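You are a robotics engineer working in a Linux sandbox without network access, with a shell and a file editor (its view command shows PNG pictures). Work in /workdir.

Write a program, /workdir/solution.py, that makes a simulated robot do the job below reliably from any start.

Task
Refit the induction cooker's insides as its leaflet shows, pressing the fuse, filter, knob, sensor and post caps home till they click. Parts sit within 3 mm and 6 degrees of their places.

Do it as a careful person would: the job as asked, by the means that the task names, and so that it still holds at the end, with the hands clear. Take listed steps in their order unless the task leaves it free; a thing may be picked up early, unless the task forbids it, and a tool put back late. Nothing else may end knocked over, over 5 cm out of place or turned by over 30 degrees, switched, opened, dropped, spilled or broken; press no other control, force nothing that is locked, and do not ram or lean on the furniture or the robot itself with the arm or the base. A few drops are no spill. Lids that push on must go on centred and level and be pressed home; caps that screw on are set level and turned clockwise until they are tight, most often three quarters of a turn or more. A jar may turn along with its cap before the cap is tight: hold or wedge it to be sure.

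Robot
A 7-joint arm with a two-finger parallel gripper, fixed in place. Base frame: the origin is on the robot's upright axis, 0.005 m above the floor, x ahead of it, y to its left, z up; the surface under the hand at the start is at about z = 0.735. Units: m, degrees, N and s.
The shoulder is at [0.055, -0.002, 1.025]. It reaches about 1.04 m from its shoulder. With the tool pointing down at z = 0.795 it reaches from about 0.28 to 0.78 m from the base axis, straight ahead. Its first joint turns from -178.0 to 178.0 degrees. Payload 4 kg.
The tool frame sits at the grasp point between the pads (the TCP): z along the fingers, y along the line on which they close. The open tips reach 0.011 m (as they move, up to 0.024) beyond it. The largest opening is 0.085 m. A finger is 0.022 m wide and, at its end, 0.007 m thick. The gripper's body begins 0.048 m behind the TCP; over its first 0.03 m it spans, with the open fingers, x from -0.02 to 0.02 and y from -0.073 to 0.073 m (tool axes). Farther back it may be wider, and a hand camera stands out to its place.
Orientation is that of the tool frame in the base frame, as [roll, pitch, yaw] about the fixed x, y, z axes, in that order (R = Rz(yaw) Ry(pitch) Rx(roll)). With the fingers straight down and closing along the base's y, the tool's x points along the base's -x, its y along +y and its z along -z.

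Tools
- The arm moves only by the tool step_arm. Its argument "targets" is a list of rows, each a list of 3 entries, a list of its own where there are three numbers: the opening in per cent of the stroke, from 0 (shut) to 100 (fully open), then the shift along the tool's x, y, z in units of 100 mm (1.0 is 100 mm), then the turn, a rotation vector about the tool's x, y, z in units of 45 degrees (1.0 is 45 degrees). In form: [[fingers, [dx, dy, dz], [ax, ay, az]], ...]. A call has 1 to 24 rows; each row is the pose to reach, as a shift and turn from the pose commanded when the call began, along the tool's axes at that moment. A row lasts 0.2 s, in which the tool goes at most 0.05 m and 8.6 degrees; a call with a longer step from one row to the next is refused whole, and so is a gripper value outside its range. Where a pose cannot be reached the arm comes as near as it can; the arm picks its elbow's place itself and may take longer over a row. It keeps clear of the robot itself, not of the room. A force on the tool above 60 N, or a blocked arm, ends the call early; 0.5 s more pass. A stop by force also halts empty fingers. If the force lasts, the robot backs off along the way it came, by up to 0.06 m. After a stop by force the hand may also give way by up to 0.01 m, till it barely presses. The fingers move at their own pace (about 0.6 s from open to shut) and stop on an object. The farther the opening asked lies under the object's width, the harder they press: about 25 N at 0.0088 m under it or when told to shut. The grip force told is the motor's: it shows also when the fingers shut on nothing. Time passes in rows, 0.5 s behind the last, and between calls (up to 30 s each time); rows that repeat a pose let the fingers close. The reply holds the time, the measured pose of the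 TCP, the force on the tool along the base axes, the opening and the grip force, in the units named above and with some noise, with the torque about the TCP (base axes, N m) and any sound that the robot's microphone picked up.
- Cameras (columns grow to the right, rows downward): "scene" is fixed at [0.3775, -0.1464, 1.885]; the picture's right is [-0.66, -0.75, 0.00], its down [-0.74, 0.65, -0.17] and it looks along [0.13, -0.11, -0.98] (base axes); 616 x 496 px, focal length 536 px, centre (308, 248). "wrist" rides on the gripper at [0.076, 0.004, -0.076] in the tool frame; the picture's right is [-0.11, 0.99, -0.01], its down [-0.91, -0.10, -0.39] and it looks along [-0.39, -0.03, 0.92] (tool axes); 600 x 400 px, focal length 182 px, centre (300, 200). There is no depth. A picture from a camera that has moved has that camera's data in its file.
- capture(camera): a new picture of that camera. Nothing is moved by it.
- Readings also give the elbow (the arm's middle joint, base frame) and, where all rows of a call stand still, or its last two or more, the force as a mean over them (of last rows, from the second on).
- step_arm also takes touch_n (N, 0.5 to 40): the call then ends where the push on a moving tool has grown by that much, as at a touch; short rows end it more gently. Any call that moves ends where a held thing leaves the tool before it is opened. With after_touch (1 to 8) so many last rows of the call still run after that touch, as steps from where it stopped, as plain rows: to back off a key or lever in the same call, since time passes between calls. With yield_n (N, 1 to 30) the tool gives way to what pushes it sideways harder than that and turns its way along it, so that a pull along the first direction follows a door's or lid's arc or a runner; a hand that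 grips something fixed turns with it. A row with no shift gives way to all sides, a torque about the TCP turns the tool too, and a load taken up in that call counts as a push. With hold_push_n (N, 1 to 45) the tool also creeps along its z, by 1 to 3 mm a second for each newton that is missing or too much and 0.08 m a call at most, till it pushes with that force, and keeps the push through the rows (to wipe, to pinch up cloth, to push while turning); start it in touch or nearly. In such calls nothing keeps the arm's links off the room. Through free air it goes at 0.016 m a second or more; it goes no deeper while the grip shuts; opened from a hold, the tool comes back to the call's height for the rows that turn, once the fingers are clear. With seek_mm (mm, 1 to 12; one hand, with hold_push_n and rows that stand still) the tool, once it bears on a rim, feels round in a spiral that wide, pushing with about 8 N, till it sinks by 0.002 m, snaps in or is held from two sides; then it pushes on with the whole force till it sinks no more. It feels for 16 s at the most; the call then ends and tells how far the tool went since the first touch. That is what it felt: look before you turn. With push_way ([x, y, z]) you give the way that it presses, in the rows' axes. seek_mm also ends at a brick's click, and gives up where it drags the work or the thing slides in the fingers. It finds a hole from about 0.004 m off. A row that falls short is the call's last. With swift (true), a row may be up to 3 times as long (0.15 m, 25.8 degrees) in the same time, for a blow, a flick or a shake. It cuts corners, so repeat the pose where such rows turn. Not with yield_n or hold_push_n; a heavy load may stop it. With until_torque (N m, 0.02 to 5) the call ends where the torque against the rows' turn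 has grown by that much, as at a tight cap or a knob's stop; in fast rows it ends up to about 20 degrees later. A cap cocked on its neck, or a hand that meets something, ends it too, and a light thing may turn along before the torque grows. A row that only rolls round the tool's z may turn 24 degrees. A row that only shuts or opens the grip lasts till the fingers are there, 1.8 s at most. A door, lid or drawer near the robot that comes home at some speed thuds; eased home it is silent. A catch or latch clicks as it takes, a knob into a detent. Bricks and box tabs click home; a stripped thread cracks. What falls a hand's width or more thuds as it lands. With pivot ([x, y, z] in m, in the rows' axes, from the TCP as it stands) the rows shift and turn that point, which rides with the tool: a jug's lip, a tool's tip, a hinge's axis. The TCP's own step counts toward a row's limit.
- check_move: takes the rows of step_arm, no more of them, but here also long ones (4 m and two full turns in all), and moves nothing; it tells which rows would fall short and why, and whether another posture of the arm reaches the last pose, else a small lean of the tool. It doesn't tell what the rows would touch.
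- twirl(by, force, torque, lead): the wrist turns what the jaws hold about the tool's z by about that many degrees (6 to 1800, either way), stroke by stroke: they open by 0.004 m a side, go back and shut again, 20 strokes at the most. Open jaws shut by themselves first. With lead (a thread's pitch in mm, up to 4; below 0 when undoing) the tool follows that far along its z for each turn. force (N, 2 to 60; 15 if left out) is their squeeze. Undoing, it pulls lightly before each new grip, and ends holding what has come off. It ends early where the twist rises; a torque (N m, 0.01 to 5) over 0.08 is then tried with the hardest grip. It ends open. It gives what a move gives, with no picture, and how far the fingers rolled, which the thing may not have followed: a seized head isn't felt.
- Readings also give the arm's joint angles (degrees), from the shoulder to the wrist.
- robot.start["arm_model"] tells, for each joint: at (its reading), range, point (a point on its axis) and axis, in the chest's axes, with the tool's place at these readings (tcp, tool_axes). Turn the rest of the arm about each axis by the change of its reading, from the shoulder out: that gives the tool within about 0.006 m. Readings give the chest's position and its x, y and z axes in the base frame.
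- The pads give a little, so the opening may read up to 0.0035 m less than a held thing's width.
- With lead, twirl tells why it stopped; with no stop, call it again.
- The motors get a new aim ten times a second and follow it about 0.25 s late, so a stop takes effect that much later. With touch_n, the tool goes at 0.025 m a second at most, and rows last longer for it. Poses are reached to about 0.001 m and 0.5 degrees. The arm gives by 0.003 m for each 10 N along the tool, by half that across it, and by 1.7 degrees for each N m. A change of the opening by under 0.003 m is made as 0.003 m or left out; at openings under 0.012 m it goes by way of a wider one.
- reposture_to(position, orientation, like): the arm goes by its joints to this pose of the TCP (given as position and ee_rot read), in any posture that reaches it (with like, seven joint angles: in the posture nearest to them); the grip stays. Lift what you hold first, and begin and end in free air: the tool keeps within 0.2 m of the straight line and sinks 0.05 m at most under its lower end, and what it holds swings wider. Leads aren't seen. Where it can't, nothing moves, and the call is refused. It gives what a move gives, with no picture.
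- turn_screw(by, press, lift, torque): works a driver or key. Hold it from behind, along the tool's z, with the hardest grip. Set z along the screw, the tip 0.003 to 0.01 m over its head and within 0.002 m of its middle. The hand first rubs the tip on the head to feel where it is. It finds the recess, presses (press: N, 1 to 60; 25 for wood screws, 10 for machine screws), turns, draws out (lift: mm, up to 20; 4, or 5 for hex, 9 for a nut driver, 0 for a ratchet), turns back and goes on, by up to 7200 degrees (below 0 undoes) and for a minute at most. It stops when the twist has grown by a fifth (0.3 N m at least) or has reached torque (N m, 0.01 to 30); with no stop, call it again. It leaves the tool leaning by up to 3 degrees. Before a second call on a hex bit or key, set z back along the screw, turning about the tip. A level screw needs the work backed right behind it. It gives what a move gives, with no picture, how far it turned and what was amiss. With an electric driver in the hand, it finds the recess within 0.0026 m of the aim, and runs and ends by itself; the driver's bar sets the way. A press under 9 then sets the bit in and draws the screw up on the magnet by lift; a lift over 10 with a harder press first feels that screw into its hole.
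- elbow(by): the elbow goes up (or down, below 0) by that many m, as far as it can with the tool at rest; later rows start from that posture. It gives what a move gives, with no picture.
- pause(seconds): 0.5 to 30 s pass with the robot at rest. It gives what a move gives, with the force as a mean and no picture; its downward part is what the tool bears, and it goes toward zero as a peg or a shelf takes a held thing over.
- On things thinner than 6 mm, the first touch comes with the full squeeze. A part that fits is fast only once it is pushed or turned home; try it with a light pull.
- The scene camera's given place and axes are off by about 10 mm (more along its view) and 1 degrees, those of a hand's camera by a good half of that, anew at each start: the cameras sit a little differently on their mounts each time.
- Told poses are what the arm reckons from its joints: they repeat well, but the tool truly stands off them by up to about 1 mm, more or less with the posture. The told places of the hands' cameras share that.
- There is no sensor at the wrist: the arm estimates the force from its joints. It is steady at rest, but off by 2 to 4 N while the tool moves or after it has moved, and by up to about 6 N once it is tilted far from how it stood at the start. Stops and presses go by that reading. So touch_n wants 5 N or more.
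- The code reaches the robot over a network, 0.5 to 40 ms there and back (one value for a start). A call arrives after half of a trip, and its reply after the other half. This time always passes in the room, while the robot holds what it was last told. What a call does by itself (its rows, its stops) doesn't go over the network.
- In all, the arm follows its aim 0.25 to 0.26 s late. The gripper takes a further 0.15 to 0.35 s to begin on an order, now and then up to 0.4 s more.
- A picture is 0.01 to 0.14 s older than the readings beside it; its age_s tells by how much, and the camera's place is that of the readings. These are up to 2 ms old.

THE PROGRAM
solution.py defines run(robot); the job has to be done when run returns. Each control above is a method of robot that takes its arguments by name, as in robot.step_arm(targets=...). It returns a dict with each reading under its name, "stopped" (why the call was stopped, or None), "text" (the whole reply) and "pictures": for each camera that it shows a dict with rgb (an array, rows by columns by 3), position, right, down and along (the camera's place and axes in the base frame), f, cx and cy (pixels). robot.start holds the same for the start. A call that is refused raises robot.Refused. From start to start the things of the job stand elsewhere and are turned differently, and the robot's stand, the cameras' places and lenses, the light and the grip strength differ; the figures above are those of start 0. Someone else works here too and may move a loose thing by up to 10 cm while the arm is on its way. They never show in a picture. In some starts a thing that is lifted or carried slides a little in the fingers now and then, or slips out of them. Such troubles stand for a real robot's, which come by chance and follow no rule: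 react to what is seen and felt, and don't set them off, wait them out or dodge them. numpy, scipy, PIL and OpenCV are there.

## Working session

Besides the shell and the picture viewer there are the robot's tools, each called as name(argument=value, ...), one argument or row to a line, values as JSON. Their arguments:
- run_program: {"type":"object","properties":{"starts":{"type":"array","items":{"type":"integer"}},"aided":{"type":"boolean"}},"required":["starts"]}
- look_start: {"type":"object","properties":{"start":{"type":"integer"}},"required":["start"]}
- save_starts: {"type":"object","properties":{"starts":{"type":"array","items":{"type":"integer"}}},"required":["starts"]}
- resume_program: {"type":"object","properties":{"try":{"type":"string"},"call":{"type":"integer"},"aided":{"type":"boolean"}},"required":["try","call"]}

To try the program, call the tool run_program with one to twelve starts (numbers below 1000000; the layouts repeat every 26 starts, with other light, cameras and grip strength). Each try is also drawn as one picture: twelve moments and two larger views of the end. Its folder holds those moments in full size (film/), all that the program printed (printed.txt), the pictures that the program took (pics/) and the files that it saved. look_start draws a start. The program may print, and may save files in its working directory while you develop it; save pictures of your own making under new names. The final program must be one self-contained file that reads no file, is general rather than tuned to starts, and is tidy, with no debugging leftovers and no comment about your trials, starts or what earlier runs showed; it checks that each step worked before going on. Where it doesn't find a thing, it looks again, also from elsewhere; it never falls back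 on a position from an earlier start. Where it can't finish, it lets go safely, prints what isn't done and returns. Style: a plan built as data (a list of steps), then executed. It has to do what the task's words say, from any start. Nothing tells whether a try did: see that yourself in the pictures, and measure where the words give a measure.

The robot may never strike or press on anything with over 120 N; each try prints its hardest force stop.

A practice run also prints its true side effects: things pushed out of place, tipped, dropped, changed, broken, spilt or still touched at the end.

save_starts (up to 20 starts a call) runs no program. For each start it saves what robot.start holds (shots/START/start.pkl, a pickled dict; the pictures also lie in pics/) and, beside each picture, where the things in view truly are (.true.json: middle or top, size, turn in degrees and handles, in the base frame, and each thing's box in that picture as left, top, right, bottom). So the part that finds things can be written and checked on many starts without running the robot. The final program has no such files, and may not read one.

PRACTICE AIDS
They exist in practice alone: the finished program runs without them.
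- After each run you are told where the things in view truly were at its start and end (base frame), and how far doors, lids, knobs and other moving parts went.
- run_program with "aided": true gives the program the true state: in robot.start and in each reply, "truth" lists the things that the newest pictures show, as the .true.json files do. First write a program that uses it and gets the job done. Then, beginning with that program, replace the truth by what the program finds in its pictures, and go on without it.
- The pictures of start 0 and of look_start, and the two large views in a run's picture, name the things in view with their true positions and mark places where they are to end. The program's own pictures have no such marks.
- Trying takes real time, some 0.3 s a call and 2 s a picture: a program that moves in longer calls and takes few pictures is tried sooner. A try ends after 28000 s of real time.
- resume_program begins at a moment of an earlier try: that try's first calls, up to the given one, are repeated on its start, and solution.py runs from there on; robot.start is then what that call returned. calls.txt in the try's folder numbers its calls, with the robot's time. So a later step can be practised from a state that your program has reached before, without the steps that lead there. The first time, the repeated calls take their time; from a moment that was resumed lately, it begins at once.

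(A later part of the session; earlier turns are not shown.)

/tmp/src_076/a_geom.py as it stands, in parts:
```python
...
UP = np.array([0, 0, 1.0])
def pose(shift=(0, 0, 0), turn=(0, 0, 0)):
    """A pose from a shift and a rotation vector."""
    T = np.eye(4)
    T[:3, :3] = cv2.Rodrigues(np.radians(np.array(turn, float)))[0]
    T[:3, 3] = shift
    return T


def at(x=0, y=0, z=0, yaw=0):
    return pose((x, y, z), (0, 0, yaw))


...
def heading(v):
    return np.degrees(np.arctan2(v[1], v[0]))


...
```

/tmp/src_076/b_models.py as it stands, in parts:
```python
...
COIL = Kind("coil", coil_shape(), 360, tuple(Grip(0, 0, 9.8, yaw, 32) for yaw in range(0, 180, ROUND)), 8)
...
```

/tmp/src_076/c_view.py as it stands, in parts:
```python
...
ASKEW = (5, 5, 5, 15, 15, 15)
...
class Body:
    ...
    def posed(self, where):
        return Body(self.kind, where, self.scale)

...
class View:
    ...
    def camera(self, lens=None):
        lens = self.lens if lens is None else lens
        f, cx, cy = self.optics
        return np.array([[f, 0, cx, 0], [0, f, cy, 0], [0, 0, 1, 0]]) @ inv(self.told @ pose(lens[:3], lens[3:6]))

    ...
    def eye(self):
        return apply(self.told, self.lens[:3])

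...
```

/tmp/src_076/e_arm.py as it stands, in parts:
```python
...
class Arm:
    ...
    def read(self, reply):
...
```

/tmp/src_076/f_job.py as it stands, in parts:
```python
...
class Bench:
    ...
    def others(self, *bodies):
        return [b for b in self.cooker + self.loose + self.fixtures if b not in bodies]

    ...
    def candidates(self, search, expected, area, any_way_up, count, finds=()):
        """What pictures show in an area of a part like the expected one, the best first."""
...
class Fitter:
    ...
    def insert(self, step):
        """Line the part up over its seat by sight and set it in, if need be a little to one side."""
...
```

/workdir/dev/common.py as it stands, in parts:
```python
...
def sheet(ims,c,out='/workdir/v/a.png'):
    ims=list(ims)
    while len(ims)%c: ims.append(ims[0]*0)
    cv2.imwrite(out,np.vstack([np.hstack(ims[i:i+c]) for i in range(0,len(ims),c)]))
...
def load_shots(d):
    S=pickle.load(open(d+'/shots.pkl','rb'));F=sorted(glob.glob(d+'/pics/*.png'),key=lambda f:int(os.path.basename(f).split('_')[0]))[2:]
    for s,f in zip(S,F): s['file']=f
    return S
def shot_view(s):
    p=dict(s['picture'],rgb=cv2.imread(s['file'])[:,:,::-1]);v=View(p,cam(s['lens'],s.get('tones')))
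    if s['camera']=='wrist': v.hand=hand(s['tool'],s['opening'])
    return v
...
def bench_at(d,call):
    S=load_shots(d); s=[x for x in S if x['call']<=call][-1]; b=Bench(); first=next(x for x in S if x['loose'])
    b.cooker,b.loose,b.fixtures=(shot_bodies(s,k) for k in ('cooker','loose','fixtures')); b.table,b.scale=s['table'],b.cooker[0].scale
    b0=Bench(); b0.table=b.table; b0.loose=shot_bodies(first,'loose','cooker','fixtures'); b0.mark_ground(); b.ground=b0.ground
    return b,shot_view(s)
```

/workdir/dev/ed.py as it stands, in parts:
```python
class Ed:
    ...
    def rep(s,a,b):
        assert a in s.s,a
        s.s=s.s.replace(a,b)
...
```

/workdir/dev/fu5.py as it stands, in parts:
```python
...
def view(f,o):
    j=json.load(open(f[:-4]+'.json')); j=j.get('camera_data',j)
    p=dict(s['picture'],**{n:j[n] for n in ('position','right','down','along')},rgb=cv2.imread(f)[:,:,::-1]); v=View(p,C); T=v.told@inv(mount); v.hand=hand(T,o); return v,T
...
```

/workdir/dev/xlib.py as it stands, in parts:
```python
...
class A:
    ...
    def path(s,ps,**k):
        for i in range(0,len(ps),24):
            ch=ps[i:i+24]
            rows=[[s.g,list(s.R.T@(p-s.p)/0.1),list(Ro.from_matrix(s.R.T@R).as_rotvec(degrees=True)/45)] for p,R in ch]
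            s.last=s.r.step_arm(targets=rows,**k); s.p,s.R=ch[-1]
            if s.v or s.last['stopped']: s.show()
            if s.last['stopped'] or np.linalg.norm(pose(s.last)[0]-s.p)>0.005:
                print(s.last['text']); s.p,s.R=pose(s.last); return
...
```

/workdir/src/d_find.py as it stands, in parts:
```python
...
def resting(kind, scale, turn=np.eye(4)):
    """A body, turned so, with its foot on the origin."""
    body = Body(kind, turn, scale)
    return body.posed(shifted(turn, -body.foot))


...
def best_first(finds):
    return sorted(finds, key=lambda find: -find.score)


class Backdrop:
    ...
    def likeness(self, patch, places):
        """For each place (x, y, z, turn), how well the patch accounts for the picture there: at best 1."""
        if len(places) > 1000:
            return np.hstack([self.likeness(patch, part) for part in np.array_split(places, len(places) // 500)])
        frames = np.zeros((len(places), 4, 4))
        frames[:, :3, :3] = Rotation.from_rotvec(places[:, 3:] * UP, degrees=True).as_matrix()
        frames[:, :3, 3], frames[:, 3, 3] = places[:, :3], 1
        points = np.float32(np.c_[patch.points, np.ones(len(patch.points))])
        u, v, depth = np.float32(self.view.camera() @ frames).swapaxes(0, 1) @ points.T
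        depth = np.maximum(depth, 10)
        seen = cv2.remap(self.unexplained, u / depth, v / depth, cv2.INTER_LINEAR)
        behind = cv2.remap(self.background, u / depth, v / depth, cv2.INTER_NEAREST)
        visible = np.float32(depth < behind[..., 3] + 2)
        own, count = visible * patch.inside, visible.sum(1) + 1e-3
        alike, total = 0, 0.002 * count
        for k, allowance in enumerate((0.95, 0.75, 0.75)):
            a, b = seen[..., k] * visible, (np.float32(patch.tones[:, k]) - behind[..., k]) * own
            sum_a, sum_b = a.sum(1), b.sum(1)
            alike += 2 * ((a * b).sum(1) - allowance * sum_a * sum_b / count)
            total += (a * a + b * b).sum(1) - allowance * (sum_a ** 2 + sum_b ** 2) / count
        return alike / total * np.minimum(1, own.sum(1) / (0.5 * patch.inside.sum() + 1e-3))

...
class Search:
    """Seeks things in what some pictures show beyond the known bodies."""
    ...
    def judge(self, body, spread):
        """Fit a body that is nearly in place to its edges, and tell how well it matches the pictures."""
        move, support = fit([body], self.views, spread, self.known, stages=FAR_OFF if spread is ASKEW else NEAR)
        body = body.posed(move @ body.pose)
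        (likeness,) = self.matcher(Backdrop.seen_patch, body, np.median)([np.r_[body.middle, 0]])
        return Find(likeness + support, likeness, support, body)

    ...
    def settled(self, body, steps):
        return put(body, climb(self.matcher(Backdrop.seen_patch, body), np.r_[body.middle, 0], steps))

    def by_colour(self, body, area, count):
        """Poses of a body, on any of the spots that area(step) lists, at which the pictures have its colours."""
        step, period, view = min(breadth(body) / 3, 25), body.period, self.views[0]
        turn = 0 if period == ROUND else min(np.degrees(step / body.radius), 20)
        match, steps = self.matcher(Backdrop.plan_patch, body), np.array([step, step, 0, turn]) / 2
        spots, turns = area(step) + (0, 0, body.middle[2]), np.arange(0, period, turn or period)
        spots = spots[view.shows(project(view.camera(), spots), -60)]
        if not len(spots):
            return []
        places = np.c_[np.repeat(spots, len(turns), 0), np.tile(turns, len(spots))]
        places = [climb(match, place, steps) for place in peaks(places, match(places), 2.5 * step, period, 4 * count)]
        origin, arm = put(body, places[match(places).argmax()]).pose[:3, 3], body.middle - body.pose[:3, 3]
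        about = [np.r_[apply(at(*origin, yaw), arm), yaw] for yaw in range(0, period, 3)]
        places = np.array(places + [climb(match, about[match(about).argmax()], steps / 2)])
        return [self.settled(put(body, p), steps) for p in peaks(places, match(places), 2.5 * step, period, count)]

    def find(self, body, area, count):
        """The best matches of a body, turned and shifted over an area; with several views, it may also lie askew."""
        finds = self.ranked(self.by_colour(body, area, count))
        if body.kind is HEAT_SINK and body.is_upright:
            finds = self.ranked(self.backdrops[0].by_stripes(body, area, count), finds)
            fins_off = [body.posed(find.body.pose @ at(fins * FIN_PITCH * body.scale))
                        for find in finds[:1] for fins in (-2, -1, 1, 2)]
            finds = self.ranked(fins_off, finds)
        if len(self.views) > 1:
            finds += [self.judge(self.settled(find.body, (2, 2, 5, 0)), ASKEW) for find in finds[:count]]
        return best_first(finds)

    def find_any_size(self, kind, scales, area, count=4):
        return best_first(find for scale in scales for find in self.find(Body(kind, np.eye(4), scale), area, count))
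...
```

run_program(
  starts=[78108,40020,40010,40048,40044,40071,104003,104034,104065,104096],
)

```text
start 78108: the program ran to its end; ended at 899 s after 611 calls; force stops 0; side effects: none; picture: runs/076_start78108/film.png
truly, at the start (base frame, m): cooker chassis middle [0.512, -0.401, 0.764], turned -123.0 degrees; power board middle [0.791, -0.264, 0.747], turned -142.0 degrees; heat sink middle [0.682, 0.049, 0.746], turned -114.0 degrees; cooling fan middle [0.624, -0.223, 0.742], turned 177.0 degrees; display board middle [0.55, -0.07, 0.742], turned -143.0 degrees; induction coil middle [0.309, -0.669, 0.742], turned -112.0 degrees; blue sleeve middle [0.3, -0.516, 0.747], turned 164.0 degrees; blue sleeve middle [0.294, -0.34, 0.747], turned -42.0 degrees; blue sleeve middle [0.359, -0.56, 0.747], turned -9.0 degrees; ceramic fuse middle [0.55, -0.19, 0.746], turned 45.0 degrees; mains filter middle [0.099, -0.563, 0.745], turned -123.0 degrees; red dial knob middle [0.206, -0.449, 0.74], turned -21.0 degrees; heat sensor middle [0.686, -0.08, 0.742], turned 34.0 degrees; green post cap middle [0.384, -0.233, 0.74], turned 140.0 degrees; green post cap middle [0.203, -0.533, 0.74], turned 60.0 degrees; green post cap middle [0.161, -0.557, 0.74], turned 164.0 degrees
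truly, at the end (base frame, m): cooker chassis middle [0.513, -0.401, 0.764], turned -123.0 degrees; power board middle [0.591, -0.451, 0.762], turned -123.0 degrees; heat sink middle [0.633, -0.416, 0.763], turned 58.0 degrees; cooling fan middle [0.513, -0.333, 0.75], turned 148.0 degrees; display board middle [0.409, -0.335, 0.757], turned -123.0 degrees; induction coil middle [0.509, -0.399, 0.79], turned -123.0 degrees; blue sleeve middle [0.492, -0.497, 0.766], turned -40.0 degrees; blue sleeve middle [0.441, -0.355, 0.766], turned 12.0 degrees; ceramic fuse middle [0.543, -0.494, 0.759], turned -123.0 degrees; mains filter middle [0.45, -0.43, 0.754], turned -123.0 degrees; red dial knob middle [0.383, -0.374, 0.765], turned -75.0 degrees; heat sensor middle [0.521, -0.406, 0.801], turned 2.0 degrees; green post cap middle [0.592, -0.342, 0.794], turned -177.0 degrees; green post cap middle [0.492, -0.498, 0.794], turned 42.0 degrees; green post cap middle [0.441, -0.355, 0.794], turned -169.0 degrees
All parts are fitted.

start 40020: the program ran to its end; ended at 932 s after 600 calls; force stops 0; side effects: none; picture: runs/076_start40020/film.png
truly, at the start (base frame, m): cooker chassis middle [0.419, -0.402, 0.762], turned -143.0 degrees; power board middle [0.797, -0.277, 0.746], turned -155.0 degrees; heat sink middle [0.571, -0.242, 0.744], turned 24.0 degrees; cooling fan middle [0.507, -0.184, 0.741], turned -111.0 degrees; display board middle [0.467, -0.074, 0.741], turned -135.0 degrees; induction coil middle [0.31, -0.652, 0.741], turned -149.0 degrees; blue sleeve middle [0.15, -0.454, 0.746], turned -128.0 degrees; blue sleeve middle [0.149, -0.729, 0.746], turned -68.0 degrees; blue sleeve middle [0.078, -0.508, 0.746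], turned -105.0 degrees; ceramic fuse middle [0.708, -0.2, 0.745], turned 149.0 degrees; mains filter middle [0.646, -0.124, 0.744], turned -146.0 degrees; red dial knob middle [0.305, -0.247, 0.739], turned 14.0 degrees; heat sensor middle [0.624, -0.327, 0.741], turned 50.0 degrees; green post cap middle [0.139, -0.509, 0.739], turned -118.0 degrees; green post cap middle [0.359, -0.171, 0.739], turned -13.0 degrees; green post cap middle [0.07, -0.475, 0.739], turned 146.0 degrees
truly, at the end (base frame, m): cooker chassis middle [0.419, -0.402, 0.762], turned -143.0 degrees; power board middle [0.473, -0.474, 0.76], turned -143.0 degrees; heat sink middle [0.524, -0.456, 0.762], turned 37.0 degrees; cooling fan middle [0.443, -0.338, 0.749], turned -143.0 degrees; display board middle [0.346, -0.305, 0.756], turned -144.0 degrees; induction coil middle [0.417, -0.398, 0.788], turned -143.0 degrees; blue sleeve middle [0.368, -0.334, 0.765], turned -105.0 degrees; blue sleeve middle [0.366, -0.483, 0.765], turned -38.0 degrees; ceramic fuse middle [0.415, -0.497, 0.758], turned 37.0 degrees; mains filter middle [0.351, -0.407, 0.752], turned 36.0 degrees; red dial knob middle [0.309, -0.332, 0.763], turned 129.0 degrees; heat sensor middle [0.425, -0.409, 0.799], turned 23.0 degrees; green post cap middle [0.366, -0.484, 0.792], turned -157.0 degrees; green post cap middle [0.368, -0.335, 0.792], turned 135.0 degrees; green post cap middle [0.512, -0.375, 0.792], turned -114.0 degrees
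All parts are fitted.

start 40010: the program ran to its end; ended at 908 s after 608 calls; force stops 0; side effects: none; picture: runs/076_start40010/film.png
truly, at the start (base frame, m): cooker chassis middle [0.337, -0.48, 0.781], turned -130.0 degrees; power board middle [0.625, -0.38, 0.764], turned 44.0 degrees; heat sink middle [0.488, -0.317, 0.763], turned -130.0 degrees; cooling fan middle [0.554, -0.23, 0.759], turned -39.0 degrees; display board middle [0.422, -0.176, 0.76], turned -148.0 degrees; induction coil middle [0.174, -0.812, 0.759], turned 73.0 degrees; blue sleeve middle [0.099, -0.598, 0.764], turned -38.0 degrees; blue sleeve middle [-0.004, -0.654, 0.764], turned 29.0 degrees; blue sleeve middle [0.187, -0.6, 0.764], turned 171.0 degrees; ceramic fuse middle [0.574, -0.124, 0.763], turned -131.0 degrees; mains filter middle [-0.066, -0.658, 0.762], turned -156.0 degrees; red dial knob middle [0.46, -0.211, 0.758], turned -152.0 degrees; heat sensor middle [0.115, -0.556, 0.759], turned 67.0 degrees; green post cap middle [0.268, -0.697, 0.758], turned 45.0 degrees; green post cap middle [-0.006, -0.758, 0.758], turned 102.0 degrees; green post cap middle [0.542, -0.598, 0.758], turned 36.0 degrees
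truly, at the end (base frame, m): cooker chassis middle [0.337, -0.48, 0.781], turned -130.0 degrees; power board middle [0.406, -0.538, 0.778], turned -130.0 degrees; heat sink middle [0.451, -0.51, 0.78], turned 50.0 degrees; cooling fan middle [0.346, -0.413, 0.767], turned -40.0 degrees; display board middle [0.245, -0.401, 0.774], turned -130.0 degrees; induction coil middle [0.334, -0.477, 0.806], turned -130.0 degrees; blue sleeve middle [0.304, -0.57, 0.783], turned -29.0 degrees; blue sleeve middle [0.273, -0.426, 0.783], turned -160.0 degrees; ceramic fuse middle [0.355, -0.573, 0.776], turned 50.0 degrees; mains filter middle [0.273, -0.5, 0.771], turned -130.0 degrees; red dial knob middle [0.215, -0.437, 0.781], turned 108.0 degrees; heat sensor middle [0.344, -0.486, 0.817], turned 88.0 degrees; green post cap middle [0.273, -0.426, 0.81], turned 69.0 degrees; green post cap middle [0.304, -0.571, 0.81], turned 113.0 degrees; green post cap middle [0.421, -0.433, 0.81], turned -2.0 degrees
All parts are fitted.

start 40048: the program ran to its end; ended at 1546 s after 799 calls; force stops 0; side effects: none; picture: runs/076_start40048/film.png
truly, at the start (base frame, m): cooker chassis middle [0.435, -0.447, 0.767], turned -141.0 degrees; power board middle [0.78, -0.319, 0.749], turned 69.0 degrees; heat sink middle [0.661, -0.272, 0.748], turned 45.0 degrees; cooling fan middle [0.686, -0.109, 0.744], turned 127.0 degrees; display board middle [0.544, -0.165, 0.744], turned -137.0 degrees; induction coil middle [0.276, -0.652, 0.744], turned -150.0 degrees; blue sleeve middle [0.659, -0.478, 0.749], turned -76.0 degrees; blue sleeve middle [0.261, -0.487, 0.749], turned 91.0 degrees; blue sleeve middle [0.584, -0.261, 0.749], turned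 -80.0 degrees; ceramic fuse middle [0.626, -0.191, 0.748], turned 92.0 degrees; mains filter middle [0.768, -0.165, 0.747], turned -159.0 degrees; red dial knob middle [0.095, -0.646, 0.742], turned 35.0 degrees; heat sensor middle [0.14, -0.582, 0.744], turned -41.0 degrees; green post cap middle [0.2, -0.538, 0.742], turned -92.0 degrees; green post cap middle [0.22, -0.462, 0.742], turned 75.0 degrees; green post cap middle [0.143, -0.522, 0.742], turned 78.0 degrees
truly, at the end (base frame, m): cooker chassis middle [0.436, -0.447, 0.767], turned -141.0 degrees; power board middle [0.496, -0.52, 0.764], turned -141.0 degrees; heat sink middle [0.549, -0.498, 0.766], turned 39.0 degrees; cooling fan middle [0.458, -0.38, 0.752], turned 130.0 degrees; display board middle [0.355, -0.348, 0.76], turned -141.0 degrees; induction coil middle [0.434, -0.444, 0.794], turned -141.0 degrees; blue sleeve middle [0.385, -0.535, 0.769], turned -121.0 degrees; blue sleeve middle [0.38, -0.379, 0.769], turned -97.0 degrees; ceramic fuse middle [0.436, -0.546, 0.762], turned 39.0 degrees; mains filter middle [0.366, -0.455, 0.756], turned 39.0 degrees; red dial knob middle [0.318, -0.379, 0.767], turned -15.0 degrees; heat sensor middle [0.443, -0.455, 0.805], turned -5.0 degrees; green post cap middle [0.385, -0.535, 0.799], turned -124.0 degrees; green post cap middle [0.532, -0.414, 0.798], turned 138.0 degrees; green post cap middle [0.38, -0.379, 0.798], turned 112.0 degrees
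Mishap: the heat sink is not where it was seen.
Mishap: the heat sink is not where it was seen.
Mishap: the heat sink is not where it was seen.
Mishap: the heat sink is not where it was seen.
Mishap: the heat sink is not where it was seen.
Mishap: the heat sink is not where it was seen.
All parts are fitted.

start 40044: the program ran to its end; ended at 871 s after 596 calls; force stops 0; side effects: none; picture: runs/076_start40044/film.png
truly, at the start (base frame, m): cooker chassis middle [0.512, -0.401, 0.764], turned -123.0 degrees; power board middle [0.791, -0.264, 0.747], turned -142.0 degrees; heat sink middle [0.682, 0.049, 0.746], turned -114.0 degrees; cooling fan middle [0.624, -0.223, 0.742], turned 177.0 degrees; display board middle [0.55, -0.07, 0.742], turned -143.0 degrees; induction coil middle [0.309, -0.669, 0.742], turned -112.0 degrees; blue sleeve middle [0.3, -0.516, 0.747], turned 164.0 degrees; blue sleeve middle [0.294, -0.34, 0.747], turned -42.0 degrees; blue sleeve middle [0.359, -0.56, 0.747], turned -9.0 degrees; ceramic fuse middle [0.55, -0.19, 0.746], turned 45.0 degrees; mains filter middle [0.099, -0.563, 0.745], turned -123.0 degrees; red dial knob middle [0.206, -0.449, 0.74], turned -21.0 degrees; heat sensor middle [0.686, -0.08, 0.742], turned 34.0 degrees; green post cap middle [0.384, -0.233, 0.74], turned 140.0 degrees; green post cap middle [0.203, -0.533, 0.74], turned 60.0 degrees; green post cap middle [0.161, -0.557, 0.74], turned 164.0 degrees
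truly, at the end (base frame, m): cooker chassis middle [0.513, -0.401, 0.764], turned -123.0 degrees; power board middle [0.59, -0.451, 0.762], turned -122.0 degrees; heat sink middle [0.633, -0.416, 0.763], turned 58.0 degrees; cooling fan middle [0.513, -0.333, 0.75], turned 147.0 degrees; display board middle [0.409, -0.335, 0.757], turned -123.0 degrees; induction coil middle [0.51, -0.399, 0.79], turned -123.0 degrees; blue sleeve middle [0.441, -0.355, 0.766], turned 179.0 degrees; blue sleeve middle [0.492, -0.497, 0.766], turned 7.0 degrees; ceramic fuse middle [0.544, -0.493, 0.759], turned -122.0 degrees; mains filter middle [0.451, -0.43, 0.754], turned -123.0 degrees; red dial knob middle [0.384, -0.375, 0.765], turned -75.0 degrees; heat sensor middle [0.521, -0.406, 0.801], turned -13.0 degrees; green post cap middle [0.592, -0.342, 0.794], turned -150.0 degrees; green post cap middle [0.492, -0.498, 0.794], turned 48.0 degrees; green post cap middle [0.441, -0.355, 0.794], turned -169.0 degrees
All parts are fitted.

start 40071: the program ran to its end; ended at 955 s after 635 calls; force stops 0; side effects: none; picture: runs/076_start40071/film.png
truly, at the start (base frame, m): cooker chassis middle [0.614, -0.203, 0.77], turned 172.0 degrees; power board middle [0.721, 0.132, 0.753], turned 86.0 degrees; heat sink middle [0.574, 0.025, 0.752], turned 167.0 degrees; cooling fan middle [0.51, 0.273, 0.748], turned -126.0 degrees; display board middle [0.477, 0.097, 0.749], turned -104.0 degrees; induction coil middle [0.662, -0.614, 0.748], turned 49.0 degrees; blue sleeve middle [0.537, 0.085, 0.754], turned -44.0 degrees; blue sleeve middle [0.491, -0.482, 0.754], turned -54.0 degrees; blue sleeve middle [0.453, -0.292, 0.754], turned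 -112.0 degrees; ceramic fuse middle [0.576, 0.15, 0.752], turned 85.0 degrees; mains filter middle [0.789, -0.18, 0.752], turned -8.0 degrees; red dial knob middle [0.821, -0.023, 0.747], turned -78.0 degrees; heat sensor middle [0.426, -0.553, 0.748], turned 76.0 degrees; green post cap middle [0.446, -0.075, 0.747], turned 170.0 degrees; green post cap middle [0.432, -0.136, 0.747], turned 126.0 degrees; green post cap middle [0.525, -0.423, 0.747], turned 164.0 degrees
truly, at the end (base frame, m): cooker chassis middle [0.613, -0.203, 0.77], turned 172.0 degrees; power board middle [0.6, -0.291, 0.768], turned 172.0 degrees; heat sink middle [0.648, -0.314, 0.769], turned 172.0 degrees; cooling fan middle [0.674, -0.175, 0.757], turned 172.0 degrees; display board middle [0.629, -0.084, 0.763], turned 172.0 degrees; induction coil middle [0.613, -0.199, 0.795], turned 172.0 degrees; blue sleeve middle [0.519, -0.223, 0.772], turned -82.0 degrees; blue sleeve middle [0.624, -0.121, 0.772], turned -10.0 degrees; ceramic fuse middle [0.544, -0.267, 0.765], turned 172.0 degrees; mains filter middle [0.562, -0.16, 0.76], turned -8.0 degrees; red dial knob middle [0.583, -0.078, 0.771], turned -85.0 degrees; heat sensor middle [0.611, -0.212, 0.806], turned 105.0 degrees; green post cap middle [0.52, -0.224, 0.799], turned 177.0 degrees; green post cap middle [0.624, -0.121, 0.799], turned 68.0 degrees; green post cap middle [0.697, -0.248, 0.799], turned 177.0 degrees
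All parts are fitted.

start 104003: the program ran to its end; ended at 903 s after 619 calls; force stops 0; side effects: none; picture: runs/076_start104003/film.png
truly, at the start (base frame, m): cooker chassis middle [0.43, -0.431, 0.773], turned -143.0 degrees; power board middle [0.722, -0.274, 0.758], turned -141.0 degrees; heat sink middle [0.584, -0.236, 0.756], turned 68.0 degrees; cooling fan middle [0.687, -0.084, 0.753], turned -33.0 degrees; display board middle [0.396, -0.194, 0.754], turned -144.0 degrees; induction coil middle [0.178, -0.697, 0.753], turned 67.0 degrees; blue sleeve middle [0.256, -0.43, 0.758], turned -12.0 degrees; blue sleeve middle [0.232, -0.504, 0.758], turned 124.0 degrees; blue sleeve middle [0.303, -0.51, 0.758], turned 24.0 degrees; ceramic fuse middle [0.498, -0.231, 0.757], turned 143.0 degrees; mains filter middle [0.559, -0.163, 0.756], turned 24.0 degrees; red dial knob middle [0.146, -0.433, 0.752], turned 118.0 degrees; heat sensor middle [0.247, -0.322, 0.753], turned 105.0 degrees; green post cap middle [0.208, -0.459, 0.752], turned -47.0 degrees; green post cap middle [0.318, -0.589, 0.752], turned 21.0 degrees; green post cap middle [0.382, -0.63, 0.752], turned 0.0 degrees
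truly, at the end (base frame, m): cooker chassis middle [0.43, -0.431, 0.773], turned -143.0 degrees; power board middle [0.481, -0.499, 0.771], turned -143.0 degrees; heat sink middle [0.528, -0.483, 0.772], turned -143.0 degrees; cooling fan middle [0.452, -0.373, 0.761], turned -53.0 degrees; display board middle [0.362, -0.341, 0.767], turned -143.0 degrees; induction coil middle [0.427, -0.429, 0.797], turned -143.0 degrees; blue sleeve middle [0.381, -0.507, 0.775], turned 85.0 degrees; blue sleeve middle [0.383, -0.369, 0.775], turned 76.0 degrees; ceramic fuse middle [0.427, -0.52, 0.769], turned 37.0 degrees; mains filter middle [0.367, -0.436, 0.764], turned 37.0 degrees; red dial knob middle [0.327, -0.367, 0.774], turned 50.0 degrees; heat sensor middle [0.435, -0.439, 0.807], turned 112.0 degrees; green post cap middle [0.381, -0.508, 0.801], turned -98.0 degrees; green post cap middle [0.517, -0.406, 0.801], turned 102.0 degrees; green post cap middle [0.383, -0.369, 0.801], turned 10.0 degrees
Mishap: the arm fell short (stopped in row 4: the held thing left the tool; the commanded pose is now the measured one).
All parts are fitted.

start 104034: the program ran to its end; ended at 2220 s after 1158 calls; force stops 0; side effects: none; picture: runs/076_start104034/film.png
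truly, at the start (base frame, m): cooker chassis middle [0.435, -0.447, 0.767], turned -141.0 degrees; power board middle [0.78, -0.318, 0.749], turned 69.0 degrees; heat sink middle [0.661, -0.272, 0.748], turned 45.0 degrees; cooling fan middle [0.686, -0.108, 0.744], turned 127.0 degrees; display board middle [0.544, -0.164, 0.744], turned -137.0 degrees; induction coil middle [0.277, -0.652, 0.744], turned -150.0 degrees; blue sleeve middle [0.659, -0.478, 0.749], turned -76.0 degrees; blue sleeve middle [0.261, -0.487, 0.749], turned 91.0 degrees; blue sleeve middle [0.584, -0.261, 0.749], turned -80.0 degrees; ceramic fuse middle [0.626, -0.19, 0.748], turned 92.0 degrees; mains filter middle [0.768, -0.165, 0.747], turned -159.0 degrees; red dial knob middle [0.095, -0.646, 0.742], turned 35.0 degrees; heat sensor middle [0.14, -0.582, 0.744], turned -41.0 degrees; green post cap middle [0.2, -0.538, 0.742], turned -92.0 degrees; green post cap middle [0.22, -0.462, 0.742], turned 75.0 degrees; green post cap middle [0.143, -0.522, 0.742], turned 78.0 degrees
truly, at the end (base frame, m): cooker chassis middle [0.436, -0.447, 0.767], turned -141.0 degrees; power board middle [0.496, -0.52, 0.764], turned -141.0 degrees; heat sink middle [0.549, -0.498, 0.766], turned 39.0 degrees; cooling fan middle [0.458, -0.38, 0.752], turned 129.0 degrees; display board middle [0.356, -0.348, 0.76], turned -141.0 degrees; induction coil middle [0.354, -0.591, 0.785], turned -146.0 degrees; blue sleeve middle [0.384, -0.534, 0.769], turned -112.0 degrees; blue sleeve middle [0.38, -0.379, 0.769], turned 127.0 degrees; blue sleeve middle [0.532, -0.414, 0.769], turned -86.0 degrees; ceramic fuse middle [0.437, -0.546, 0.762], turned 39.0 degrees; mains filter middle [0.366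, -0.455, 0.756], turned 39.0 degrees; red dial knob middle [0.318, -0.379, 0.767], turned -10.0 degrees; heat sensor middle [0.14, -0.582, 0.744], turned -41.0 degrees; green post cap middle [0.2, -0.538, 0.742], turned -92.0 degrees; green post cap middle [0.22, -0.462, 0.742], turned 75.0 degrees; green post cap middle [0.143, -0.522, 0.742], turned 78.0 degrees
Mishap: the arm fell short (stopped in row 5: the held thing left the tool; the commanded pose is now the measured one).
Mishap: the sleeve does not lie as it was seen.
Mishap: the arm was stopped on its way (stopped in row 9: the held thing left the tool; the commanded pose is now the measured one).
Mishap: the coil is not where it was seen.
Mishap: the coil is not where it was seen.
Mishap: the coil is not where it was seen.
Mishap: the coil is not where it was seen.
Mishap: the coil was not found.
Mishap: the coil is not where it was seen.
Mishap: the coil is not where it was seen.
Mishap: the coil is not where it was seen.
Mishap: the coil is not where it was seen.
Mishap: the coil was not found.
Mishap: the coil is not where it was seen.
Stopped: the coil could not be fitted. Not done: coil, heat sensor, post cap, post cap, post cap.

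start 104065: the program ran to its end; ended at 891 s after 604 calls; force stops 0; side effects: none; picture: runs/076_start104065/film.png
truly, at the start (base frame, m): cooker chassis middle [0.475, -0.442, 0.775], turned -133.0 degrees; power board middle [0.657, -0.297, 0.76], turned -121.0 degrees; heat sink middle [0.562, -0.239, 0.758], turned -126.0 degrees; cooling fan middle [0.512, -0.146, 0.755], turned -101.0 degrees; display board middle [0.401, -0.174, 0.756], turned -122.0 degrees; induction coil middle [0.235, -0.797, 0.755], turned -52.0 degrees; blue sleeve middle [0.359, -0.292, 0.76], turned -163.0 degrees; blue sleeve middle [0.18, -0.547, 0.76], turned -18.0 degrees; blue sleeve middle [0.334, -0.588, 0.76], turned -169.0 degrees; ceramic fuse middle [0.121, -0.547, 0.759], turned 148.0 degrees; mains filter middle [0.26, -0.364, 0.758], turned -180.0 degrees; red dial knob middle [0.546, 0.009, 0.754], turned -163.0 degrees; heat sensor middle [0.18, -0.447, 0.755], turned 17.0 degrees; green post cap middle [0.093, -0.62, 0.754], turned 3.0 degrees; green post cap middle [0.628, -0.175, 0.754], turned -32.0 degrees; green post cap middle [0.215, -0.619, 0.754], turned 109.0 degrees
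truly, at the end (base frame, m): cooker chassis middle [0.475, -0.442, 0.775], turned -133.0 degrees; power board middle [0.536, -0.498, 0.773], turned -133.0 degrees; heat sink middle [0.579, -0.474, 0.774], turned -133.0 degrees; cooling fan middle [0.487, -0.38, 0.763], turned -133.0 degrees; display board middle [0.394, -0.365, 0.769], turned -133.0 degrees; induction coil middle [0.473, -0.439, 0.799], turned -133.0 degrees; blue sleeve middle [0.44, -0.524, 0.777], turned 178.0 degrees; blue sleeve middle [0.556, -0.402, 0.777], turned 17.0 degrees; blue sleeve middle [0.419, -0.389, 0.777], turned -167.0 degrees; mains filter middle [0.415, -0.457, 0.766], turned 47.0 degrees; red dial knob middle [0.365, -0.397, 0.776], turned 64.0 degrees; heat sensor middle [0.482, -0.447, 0.808], turned 49.0 degrees; green post cap middle [0.44, -0.524, 0.803], turned -22.0 degrees; green post cap middle [0.419, -0.389, 0.803], turned -55.0 degrees; green post cap middle [0.555, -0.402, 0.803], turned -139.0 degrees; fuse rest middle [0.121, -0.547, 0.753], turned -31.0 degrees
All parts are fitted.

start 104096: the program ran to its end; ended at 976 s after 636 calls; force stops 0; side effects: none; picture: runs/076_start104096/film.png
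truly, at the start (base frame, m): cooker chassis middle [0.555, -0.166, 0.766], turned -103.0 degrees; power board middle [0.711, 0.164, 0.749], turned -82.0 degrees; heat sink middle [0.591, 0.036, 0.747], turned -94.0 degrees; cooling fan middle [0.582, 0.254, 0.744], turned 80.0 degrees; display board middle [0.406, 0.116, 0.744], turned -96.0 degrees; induction coil middle [0.57, -0.43, 0.744], turned -95.0 degrees; blue sleeve middle [0.382, -0.441, 0.749], turned 170.0 degrees; blue sleeve middle [0.437, -0.398, 0.749], turned 1.0 degrees; blue sleeve middle [0.383, -0.072, 0.749], turned 56.0 degrees; ceramic fuse middle [0.492, 0.036, 0.748], turned 71.0 degrees; mains filter middle [0.496, 0.174, 0.747], turned -38.0 degrees; red dial knob middle [0.58, 0.18, 0.742], turned -34.0 degrees; heat sensor middle [0.364, -0.216, 0.744], turned -55.0 degrees; green post cap middle [0.405, -0.598, 0.742], turned -155.0 degrees; green post cap middle [0.394, -0.376, 0.742], turned -37.0 degrees; green post cap middle [0.355, -0.483, 0.742], turned -72.0 degrees
truly, at the end (base frame, m): cooker chassis middle [0.555, -0.166, 0.766], turned -103.0 degrees; power board middle [0.645, -0.187, 0.764], turned -103.0 degrees; heat sink middle [0.674, -0.139, 0.765], turned -103.0 degrees; cooling fan middle [0.533, -0.101, 0.752], turned 77.0 degrees; display board middle [0.435, -0.138, 0.759], turned -103.0 degrees; induction coil middle [0.552, -0.165, 0.792], turned -103.0 degrees; blue sleeve middle [0.61, -0.083, 0.768], turned -146.0 degrees; blue sleeve middle [0.569, -0.264, 0.768], turned 20.0 degrees; blue sleeve middle [0.472, -0.147, 0.768], turned -67.0 degrees; mains filter middle [0.507, -0.214, 0.755], turned -103.0 degrees; red dial knob middle [0.424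, -0.184, 0.767], turned -155.0 degrees; heat sensor middle [0.566, -0.168, 0.803], turned -38.0 degrees; green post cap middle [0.61, -0.084, 0.796], turned -48.0 degrees; green post cap middle [0.472, -0.147, 0.796], turned -20.0 degrees; green post cap middle [0.569, -0.264, 0.796], turned -82.0 degrees
Mishap: the arm fell short (stopped in row 5: the held thing left the tool; the commanded pose is now the measured one).
All parts are fitted.
```

```bash
cd /workdir && export OMP_NUM_THREADS=1; cp -r src /tmp/src_076; sed -n '/===== coil/,$p' runs/076_start104034/log.txt | grep -v "seated\|cooker" | cut -c1-150 | head -42; sed -n '/===== heat sink/,/===== fuse/p' runs/076_start40048/log.txt | cut -c1-130 | head -32; cat > /tmp/a.py <<'EOF'
exec(open('/workdir/dev/common.py').read())
import re
d='runs/076_start104034';S=load_shots(d)
c=int(re.findall(r'\[(\d+) \d+\] TROUBLE the coil is not where',open(d+'/log.txt').read())[0])
L=[s for s in S if s['call']<=c][-5:]+[next(s for s in S if s['call']>c and s['camera']=='scene')]
print([s['call'] for s in L])
sheet([cv2.resize(cv2.imread(s['file']),(600,400)) for s in L],3)
EOF
python3 /tmp/a.py
```

```text
[516 165] ===== coil
[521 167] inspect [1.34 0.8  0.54] [ 0.04 -0.4   0.01] [-0. -0.  1.] 
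[521 167] hold 28.746 1 ((np.float64(34.681371397813166), np.float64(44.681371397813166), 18), array([-71.42, 698.08, 769.85,  10.94,   3.42, -17.67])
[524 167] track [ 277.11 -652.06  743.51] 0.433
[527 167] track [ 277.13 -652.16  743.59] 0.488
[530 167] track [ 277.24 -652.17  743.7 ] 0.461
[531 167] width 34.600 34.681
[536 167]    >> step_arm {} stopped in row 9: the held thing left the tool; the commanded pose is now the measured one {}
[536 167] TROUBLE the arm was stopped on its way (stopped in row 9: the held thing left the tool; the commanded pose is now the measured one)
[553 172] inspect [0.81 0.71 0.11] [  0.12 -33.69  25.04] [0. 0. 1.] 
[553 172] TROUBLE the coil is not where it was seen
[604 184] survey coil [0.74 0.25] [ 377.35 -593.63  768.41] [-0.  0.  1.]
[615 187] inspect [0.9  0.82 0.2 ] [-10.2    6.01   6.95] [ 0.09 -0.24  0.97] 
[615 187] TROUBLE the coil is not where it was seen
[666 197] survey coil [0.75 0.24] [ 376.67 -593.24  768.44] [-0.  0.  1.]
[677 201] TROUBLE the coil is not where it was seen
[728 211] survey coil [0.74 0.24] [ 353.31 -633.03  743.47] [-0. -0.  1.]
[739 214] TROUBLE the coil is not where it was seen
[790 228] TROUBLE the coil was not found
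[792 228] straighten [-36.7, 40.8, -85.1, 88.8, 40.4, 87.4, 50.8]
[843 239] survey coil [0.74 0.25] [ 376.82 -593.54  768.63] [-0.  0.  1.]
[854 242] inspect [0.78 0.76 0.13] [-22.62  -6.14   4.45] [-0.01  0.04  1.  ] 
[854 242] TROUBLE the coil is not where it was seen
[905 254] survey coil [0.74 0.24] [ 353.54 -633.14  743.47] [-0. -0.  1.]
[916 257] TROUBLE the coil is not where it was seen
[967 267] survey coil [0.76 0.16] [ 375.77 -615.93  768.45] [-0.  0.  1.]
[978 269] inspect [0.85 0.75 0.22] [-18.73   5.12   0.75] [-0.04  0.08  1.  ] 
[978 269] TROUBLE the coil is not where it was seen
[1029 277] survey coil [0.74 0.25] [ 377.21 -593.31  768.45] [-0.  0.  1.]
[1030 277] straighten [-35.9, 42.5, -87.4, 88.3, 42.5, 89.5, 48.7]
[1041 279] inspect [0.89 0.82 0.19] [-10.08   5.66   7.23] [ 0.09 -0.24  0.97] 
[1041 279] TROUBLE the coil is not where it was seen
[1092 288] TROUBLE the coil was not found
[1144 296] survey coil [0.74 0.21] [ 382.97 -591.5   768.47] [0. 0. 1.]
[1155 298] inspect [0.84 0.8  0.15] [-26.13  12.01  10.46] [-0.08 -0.13  0.99] 
[1155 298] TROUBLE the coil is not where it was seen
[120 243] ===== heat sink
[128 259] survey heat sink [0.81 0.37] [ 777.09 -208.91  747.44] [0. 0. 1.]
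[132 260] inspect [0.88 0.65 0.03] [ 0.6  -6.21  0.  ] [-0.  0.  1.] 
[139 272] inspect [1.04 0.83 0.09] [-6.19  4.54  0.  ] [-0.  0. -1.] 
[139 272] TROUBLE the heat sink is not where it was seen
[143 285] survey heat sink [0.52 0.46] [ 692.59 -750.38  747.44] [-0.  0. -1.]
[154 297] inspect [0.77 0.52 0.22] [-112.64   71.98   -0.  ] [-0. -0. -1.] 
[154 297] TROUBLE the heat sink is not where it was seen
[158 298] cooker [-0.05 -0.35  0.09] 0.030 0.260 0.175
[160 298] cooker [-0.41  0.01  0.21] 0.058 0.258 0.238
[163 299] cooker [ 0.97 -0.26 -0.6 ] -0.014 0.621
[165 319] survey heat sink [0.75 0.43] [ 420.18 -549.27  776.4 ] [0. 0. 1.]
[175 332] inspect [0.93 0.43 0.34] [-97.3  -81.21  -0.38] [-1. -0. -0.] 
[175 332] TROUBLE the heat sink is not where it was seen
[179 332] cooker [ 15.8  -19.89  -0.17] -0.119 0.254 0.257
[181 333] cooker [ 15.42 -19.36  -0.17] -0.109 0.263 0.279
[184 333] cooker [-0.06  0.16  0.04] 0.013 0.624
[186 354] survey heat sink [0.71 0.44] [ 407.55 -566.96  793.16] [-1.  0.  0.]
[196 367] inspect [0.97 0.78 0.02] [ -28.57 -141.32  -39.76] [0. 1. 0.] 
[196 367] TROUBLE the heat sink is not where it was seen
[200 368] cooker [-1.02  0.01  0.48] 0.041 0.259 0.178
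[202 368] cooker [-0.59 -0.38  0.3 ] 0.032 0.260 0.246
[205 368] cooker [ 0.08 -0.01 -0.09] -0.026 0.622
[207 390] survey heat sink [0.54 0.49] [ 692.69 -750.38  747.44] [-0.  0. -1.]
[218 400] inspect [0.75 0.55 0.17] [-111.05   73.74    0.  ] [-0.  0. -1.] 
[218 400] TROUBLE the heat sink is not where it was seen
[222 401] cooker [-1.05  0.04  0.5 ] 0.056 0.266 0.173
[224 401] cooker [-0.4  -0.63  0.28] 0.038 0.259 0.236
[227 401] cooker [-0.13  0.06 -0.09] 0.014 0.627
[229 419] survey heat sink [0.71 0.48] [ 428.52 -571.63  776.31] [-0. -0.  1.]
[239 430] inspect [0.96 0.67 0.13] [-40.41 -96.11  -0.29] [-1. -0.  0.] 
[239 430] TROUBLE the heat sink is not where it was seen
[540, 543, 546, 549, 553, 563]
```

View /workdir/v/a.png

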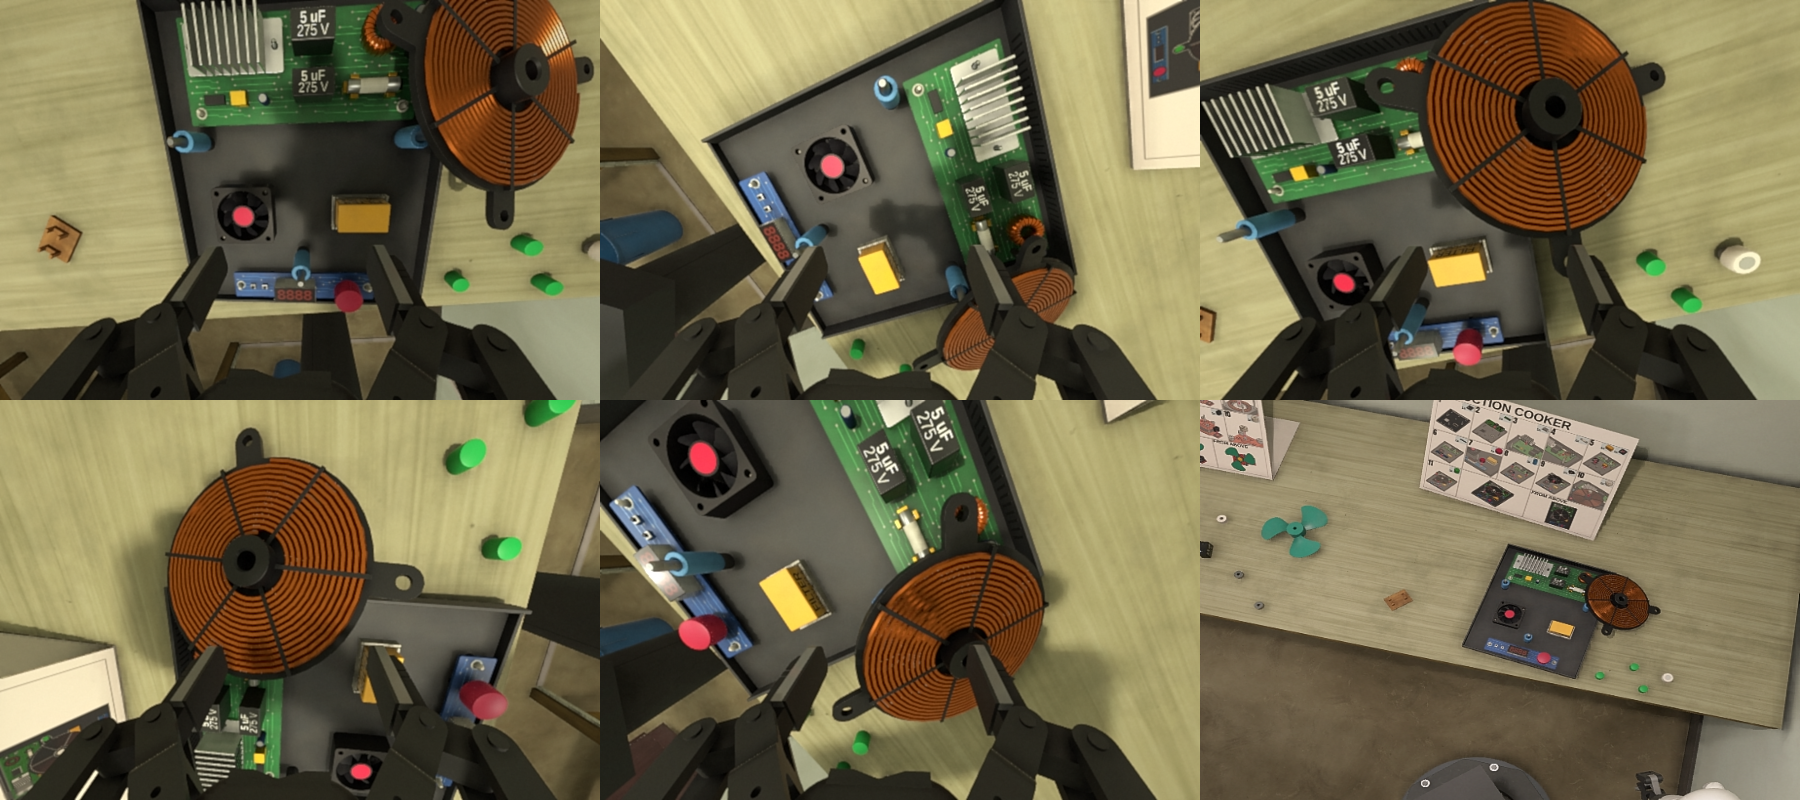

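```bash
cd /workdir && sed -n '1,70p' src/d_find.py; sed -n '/===== heat sink/,/===== fuse/p' runs/076_start40048/log.txt | cut -c1-130 | sed -n '36,40p'
```

```text
# ---------------------------------------------------------------- finding things

Patch = namedtuple("Patch", "points tones inside")
Find = namedtuple("Find", "score likeness support body")


def grid(*axes):
    return np.stack(np.meshgrid(*axes), -1).reshape(-1, len(axes))


def with_rim(mask, width):
    return cv2.distanceTransform(np.uint8(~mask), cv2.DIST_L2, 3).ravel() <= width


def plumb(body, spots, side=1):
    """The height and colour of a body over these (x, y), seen from above (side 1) or below (-1)."""
    far = np.r_[body.middle[:2], side * 1e5]
    depth, colour, _ = body.cast(far, (np.c_[spots, np.zeros(len(spots))] - far) / 1e5)
    return side * (1e5 - np.minimum(depth, 2e5)), colour


def breadth(body):
    return np.median(body.shape.high - body.shape.low) * body.scale


def sector(height, step, radii=(330, 980), azimuths=(-108, 40)):
    """Spots on the table around the robot."""
    spots = grid(*[np.arange(-radii[1], radii[1], step)] * 2)
    spots = spots[(np.digitize(norm(spots, axis=1), radii) == 1) & (np.digitize(heading(spots.T), azimuths) == 1)]
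    return np.c_[spots + SHOULDER[:2], np.full(len(spots), height)]


def disc(middle, radius, step):
    spots = grid(*[np.arange(-(radius // step), radius // step + 1) * step] * 2, [0])
    return middle + spots[norm(spots, axis=1) <= radius]


def resting(kind, scale, turn=np.eye(4)):
    """A body, turned so, with its foot on the origin."""
    body = Body(kind, turn, scale)
    return body.posed(shifted(turn, -body.foot))


def put(body, place):
    """The body with its middle at a place (x, y, z, turn)."""
    return body.posed(at(*place) @ pose(-body.middle) @ body.pose)


def peaks(places, scores, apart, period, count):
    """The best places that differ from each other."""
    places = places[np.argsort(-scores)[:20000]]
    for _ in range(count):
        if len(places):
            yield places[0]
            off = places - places[0]
            places = places[(norm(off[:, :2], axis=1) > apart) | (abs(wrap(off[:, 3], period)) > 30)]


def climb(match, place, steps):
    for shrink in (1, 1, 0.5, 0.25, 0.125):
        places = place + grid(*[(-step, 0, step) if step else (0,) for step in steps]) * shrink
        place = places[match(places).argmax()]
    return place


def best_first(finds):
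    return sorted(finds, key=lambda find: -find.score)

[253 460] survey heat sink [0.66 0.59] [ 717.05 -222.38  753.39] [-0.  1. -0.]
[264 469] inspect [1.69 0.7  0.82] [-55.85 -49.57  -5.95] [-0.  0.  1.] 
[277 476] examine [1.62 0.73 0.73] [-0.  0.  1.] 
[277 476] hold 27.126 2 ((np.float64(38.982285753616964), np.float64(48.982285753616964), 0), array([-24.33, 659.84, 770.65,  69.1
[281 476] track [ 661.19 -271.98  747.53] 0.849
```

```bash
cd /workdir && export OMP_NUM_THREADS=1; python3 - <<'EOF'
import sys; sys.path.insert(0,'dev')
from ed import Ed
with Ed('src/d_find.py') as e:
    e.rep('''def put(body, place):
    """The body with its middle at a place (x, y, z, turn)."""
    return body.posed(at(*place) @ pose(-body.middle) @ body.pose)
''','''def frames_at(places):
    """The frames of some places: each is x, y, z and a turn, and may go on with tilts about y and x."""
    frames, turns = np.tile(np.eye(4), (len(places), 1, 1)), np.pad(places, ((0, 0), (0, 2)))[:, 5:2:-1]
    frames[:, :3, :3], frames[:, :3, 3] = Rotation.from_rotvec(turns, degrees=True).as_matrix(), places[:, :3]
    return frames


def put(body, place):
    """The body with its middle at a place."""
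    return body.posed(frames_at(place[None])[0] @ pose(-body.middle) @ body.pose)
''')
    e.rep('''        frames = np.zeros((len(places), 4, 4))
        frames[:, :3, :3] = Rotation.from_rotvec(places[:, 3:] * UP, degrees=True).as_matrix()
        frames[:, :3, 3], frames[:, 3, 3] = places[:, :3], 1
''','')
    e.rep("np.float32(self.view.camera() @ frames)","np.float32(self.view.camera() @ frames_at(places))")
    e.rep('''For each place (x, y, z, turn), how well''','''For each place, how well''')
    e.rep('''    def by_colour(self, body, area, count):''','''    def leaned(self, body):
        """The body, tilted and shifted till the pictures have its colours best."""
        for tilt in (12, 6):
            steps = np.repeat((np.radians(tilt) * body.radius / 3, tilt), 3)
            body = self.settled(body, steps)
        return body

    def by_colour(self, body, area, count):''')
    e.rep('''ASKEW) for find in finds[:count]]
''','''ASKEW) for find in finds[:count]]
            finds = best_first(finds)
            finds += [self.judge(self.leaned(find.body), ASKEW) for find in finds[:count] if finds[0].score < 1.3]
''')
EOF
cat > /tmp/a.py <<'EOF'
exec(open('/workdir/dev/common.py').read())
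import re
d='runs/076_start104034';S=load_shots(d)
for c in re.findall(r'\[(\d+) \d+\] TROUBLE the coil is not where',open(d+'/log.txt').read())[:6]:
    c=int(c);b,_=bench_at(d,c);V=[shot_view(s) for s in S if s['call']<=c][-3:];t=time.time()
    F=b.candidates(Search(V,b.others()),resting(COIL,b.scale),partial(disc,np.r_[360,-600,b.table],150),True,6)
    print(c,'%.0fs'%(time.time()-t))
    for f in F[:4]: print('  ',np.array(f[:3]),f.body.middle,f.body.pose[:3,2],'%.0f'%heading(f.body.pose[:,0]))
EOF
python3 /tmp/a.py
```

```text
Traceback (most recent call last):
  File "/tmp/a.py", line 6, in <module>
    F=b.candidates(Search(V,b.others()),resting(COIL,b.scale),partial(disc,np.r_[360,-600,b.table],150),True,6)
  File "/workdir/src/f_job.py", line 129, in candidates
    finds = chain(finds, *(search.find(guise, area, count) for guise in guises))
  File "/workdir/src/f_job.py", line 129, in <genexpr>
    finds = chain(finds, *(search.find(guise, area, count) for guise in guises))
                           ~~~~~~~~~~~^^^^^^^^^^^^^^^^^^^^
  File "/workdir/src/d_find.py", line 248, in find
    finds += [self.judge(self.leaned(find.body), ASKEW) for find in finds[:count] if finds[0].score < 1.3]
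                         ~~~~~~~~~~~^^^^^^^^^^^
  File "/workdir/src/d_find.py", line 218, in leaned
    body = self.settled(body, steps)
  File "/workdir/src/d_find.py", line 212, in settled
    return put(body, climb(self.matcher(Backdrop.seen_patch, body), np.r_[body.middle, 0], steps))
                     ~~~~~^^^^^^^^^^^^^^^^^^^^^^^^^^^^^^^^^^^^^^^^^^^^^^^^^^^^^^^^^^^^^^^^^^^^^^^
  File "/workdir/src/d_find.py", line 70, in climb
    places = place + grid(*[(-step, 0, step) if step else (0,) for step in steps]) * shrink
             ~~~~~~^~~~~~~~~~~~~~~~~~~~~~~~~~~~~~~~~~~~~~~~~~~~~~~~~~~~~~~~~~~~~~~~~~~~~~~~
ValueError: operands could not be broadcast together with shapes (4,) (729,6) 
```

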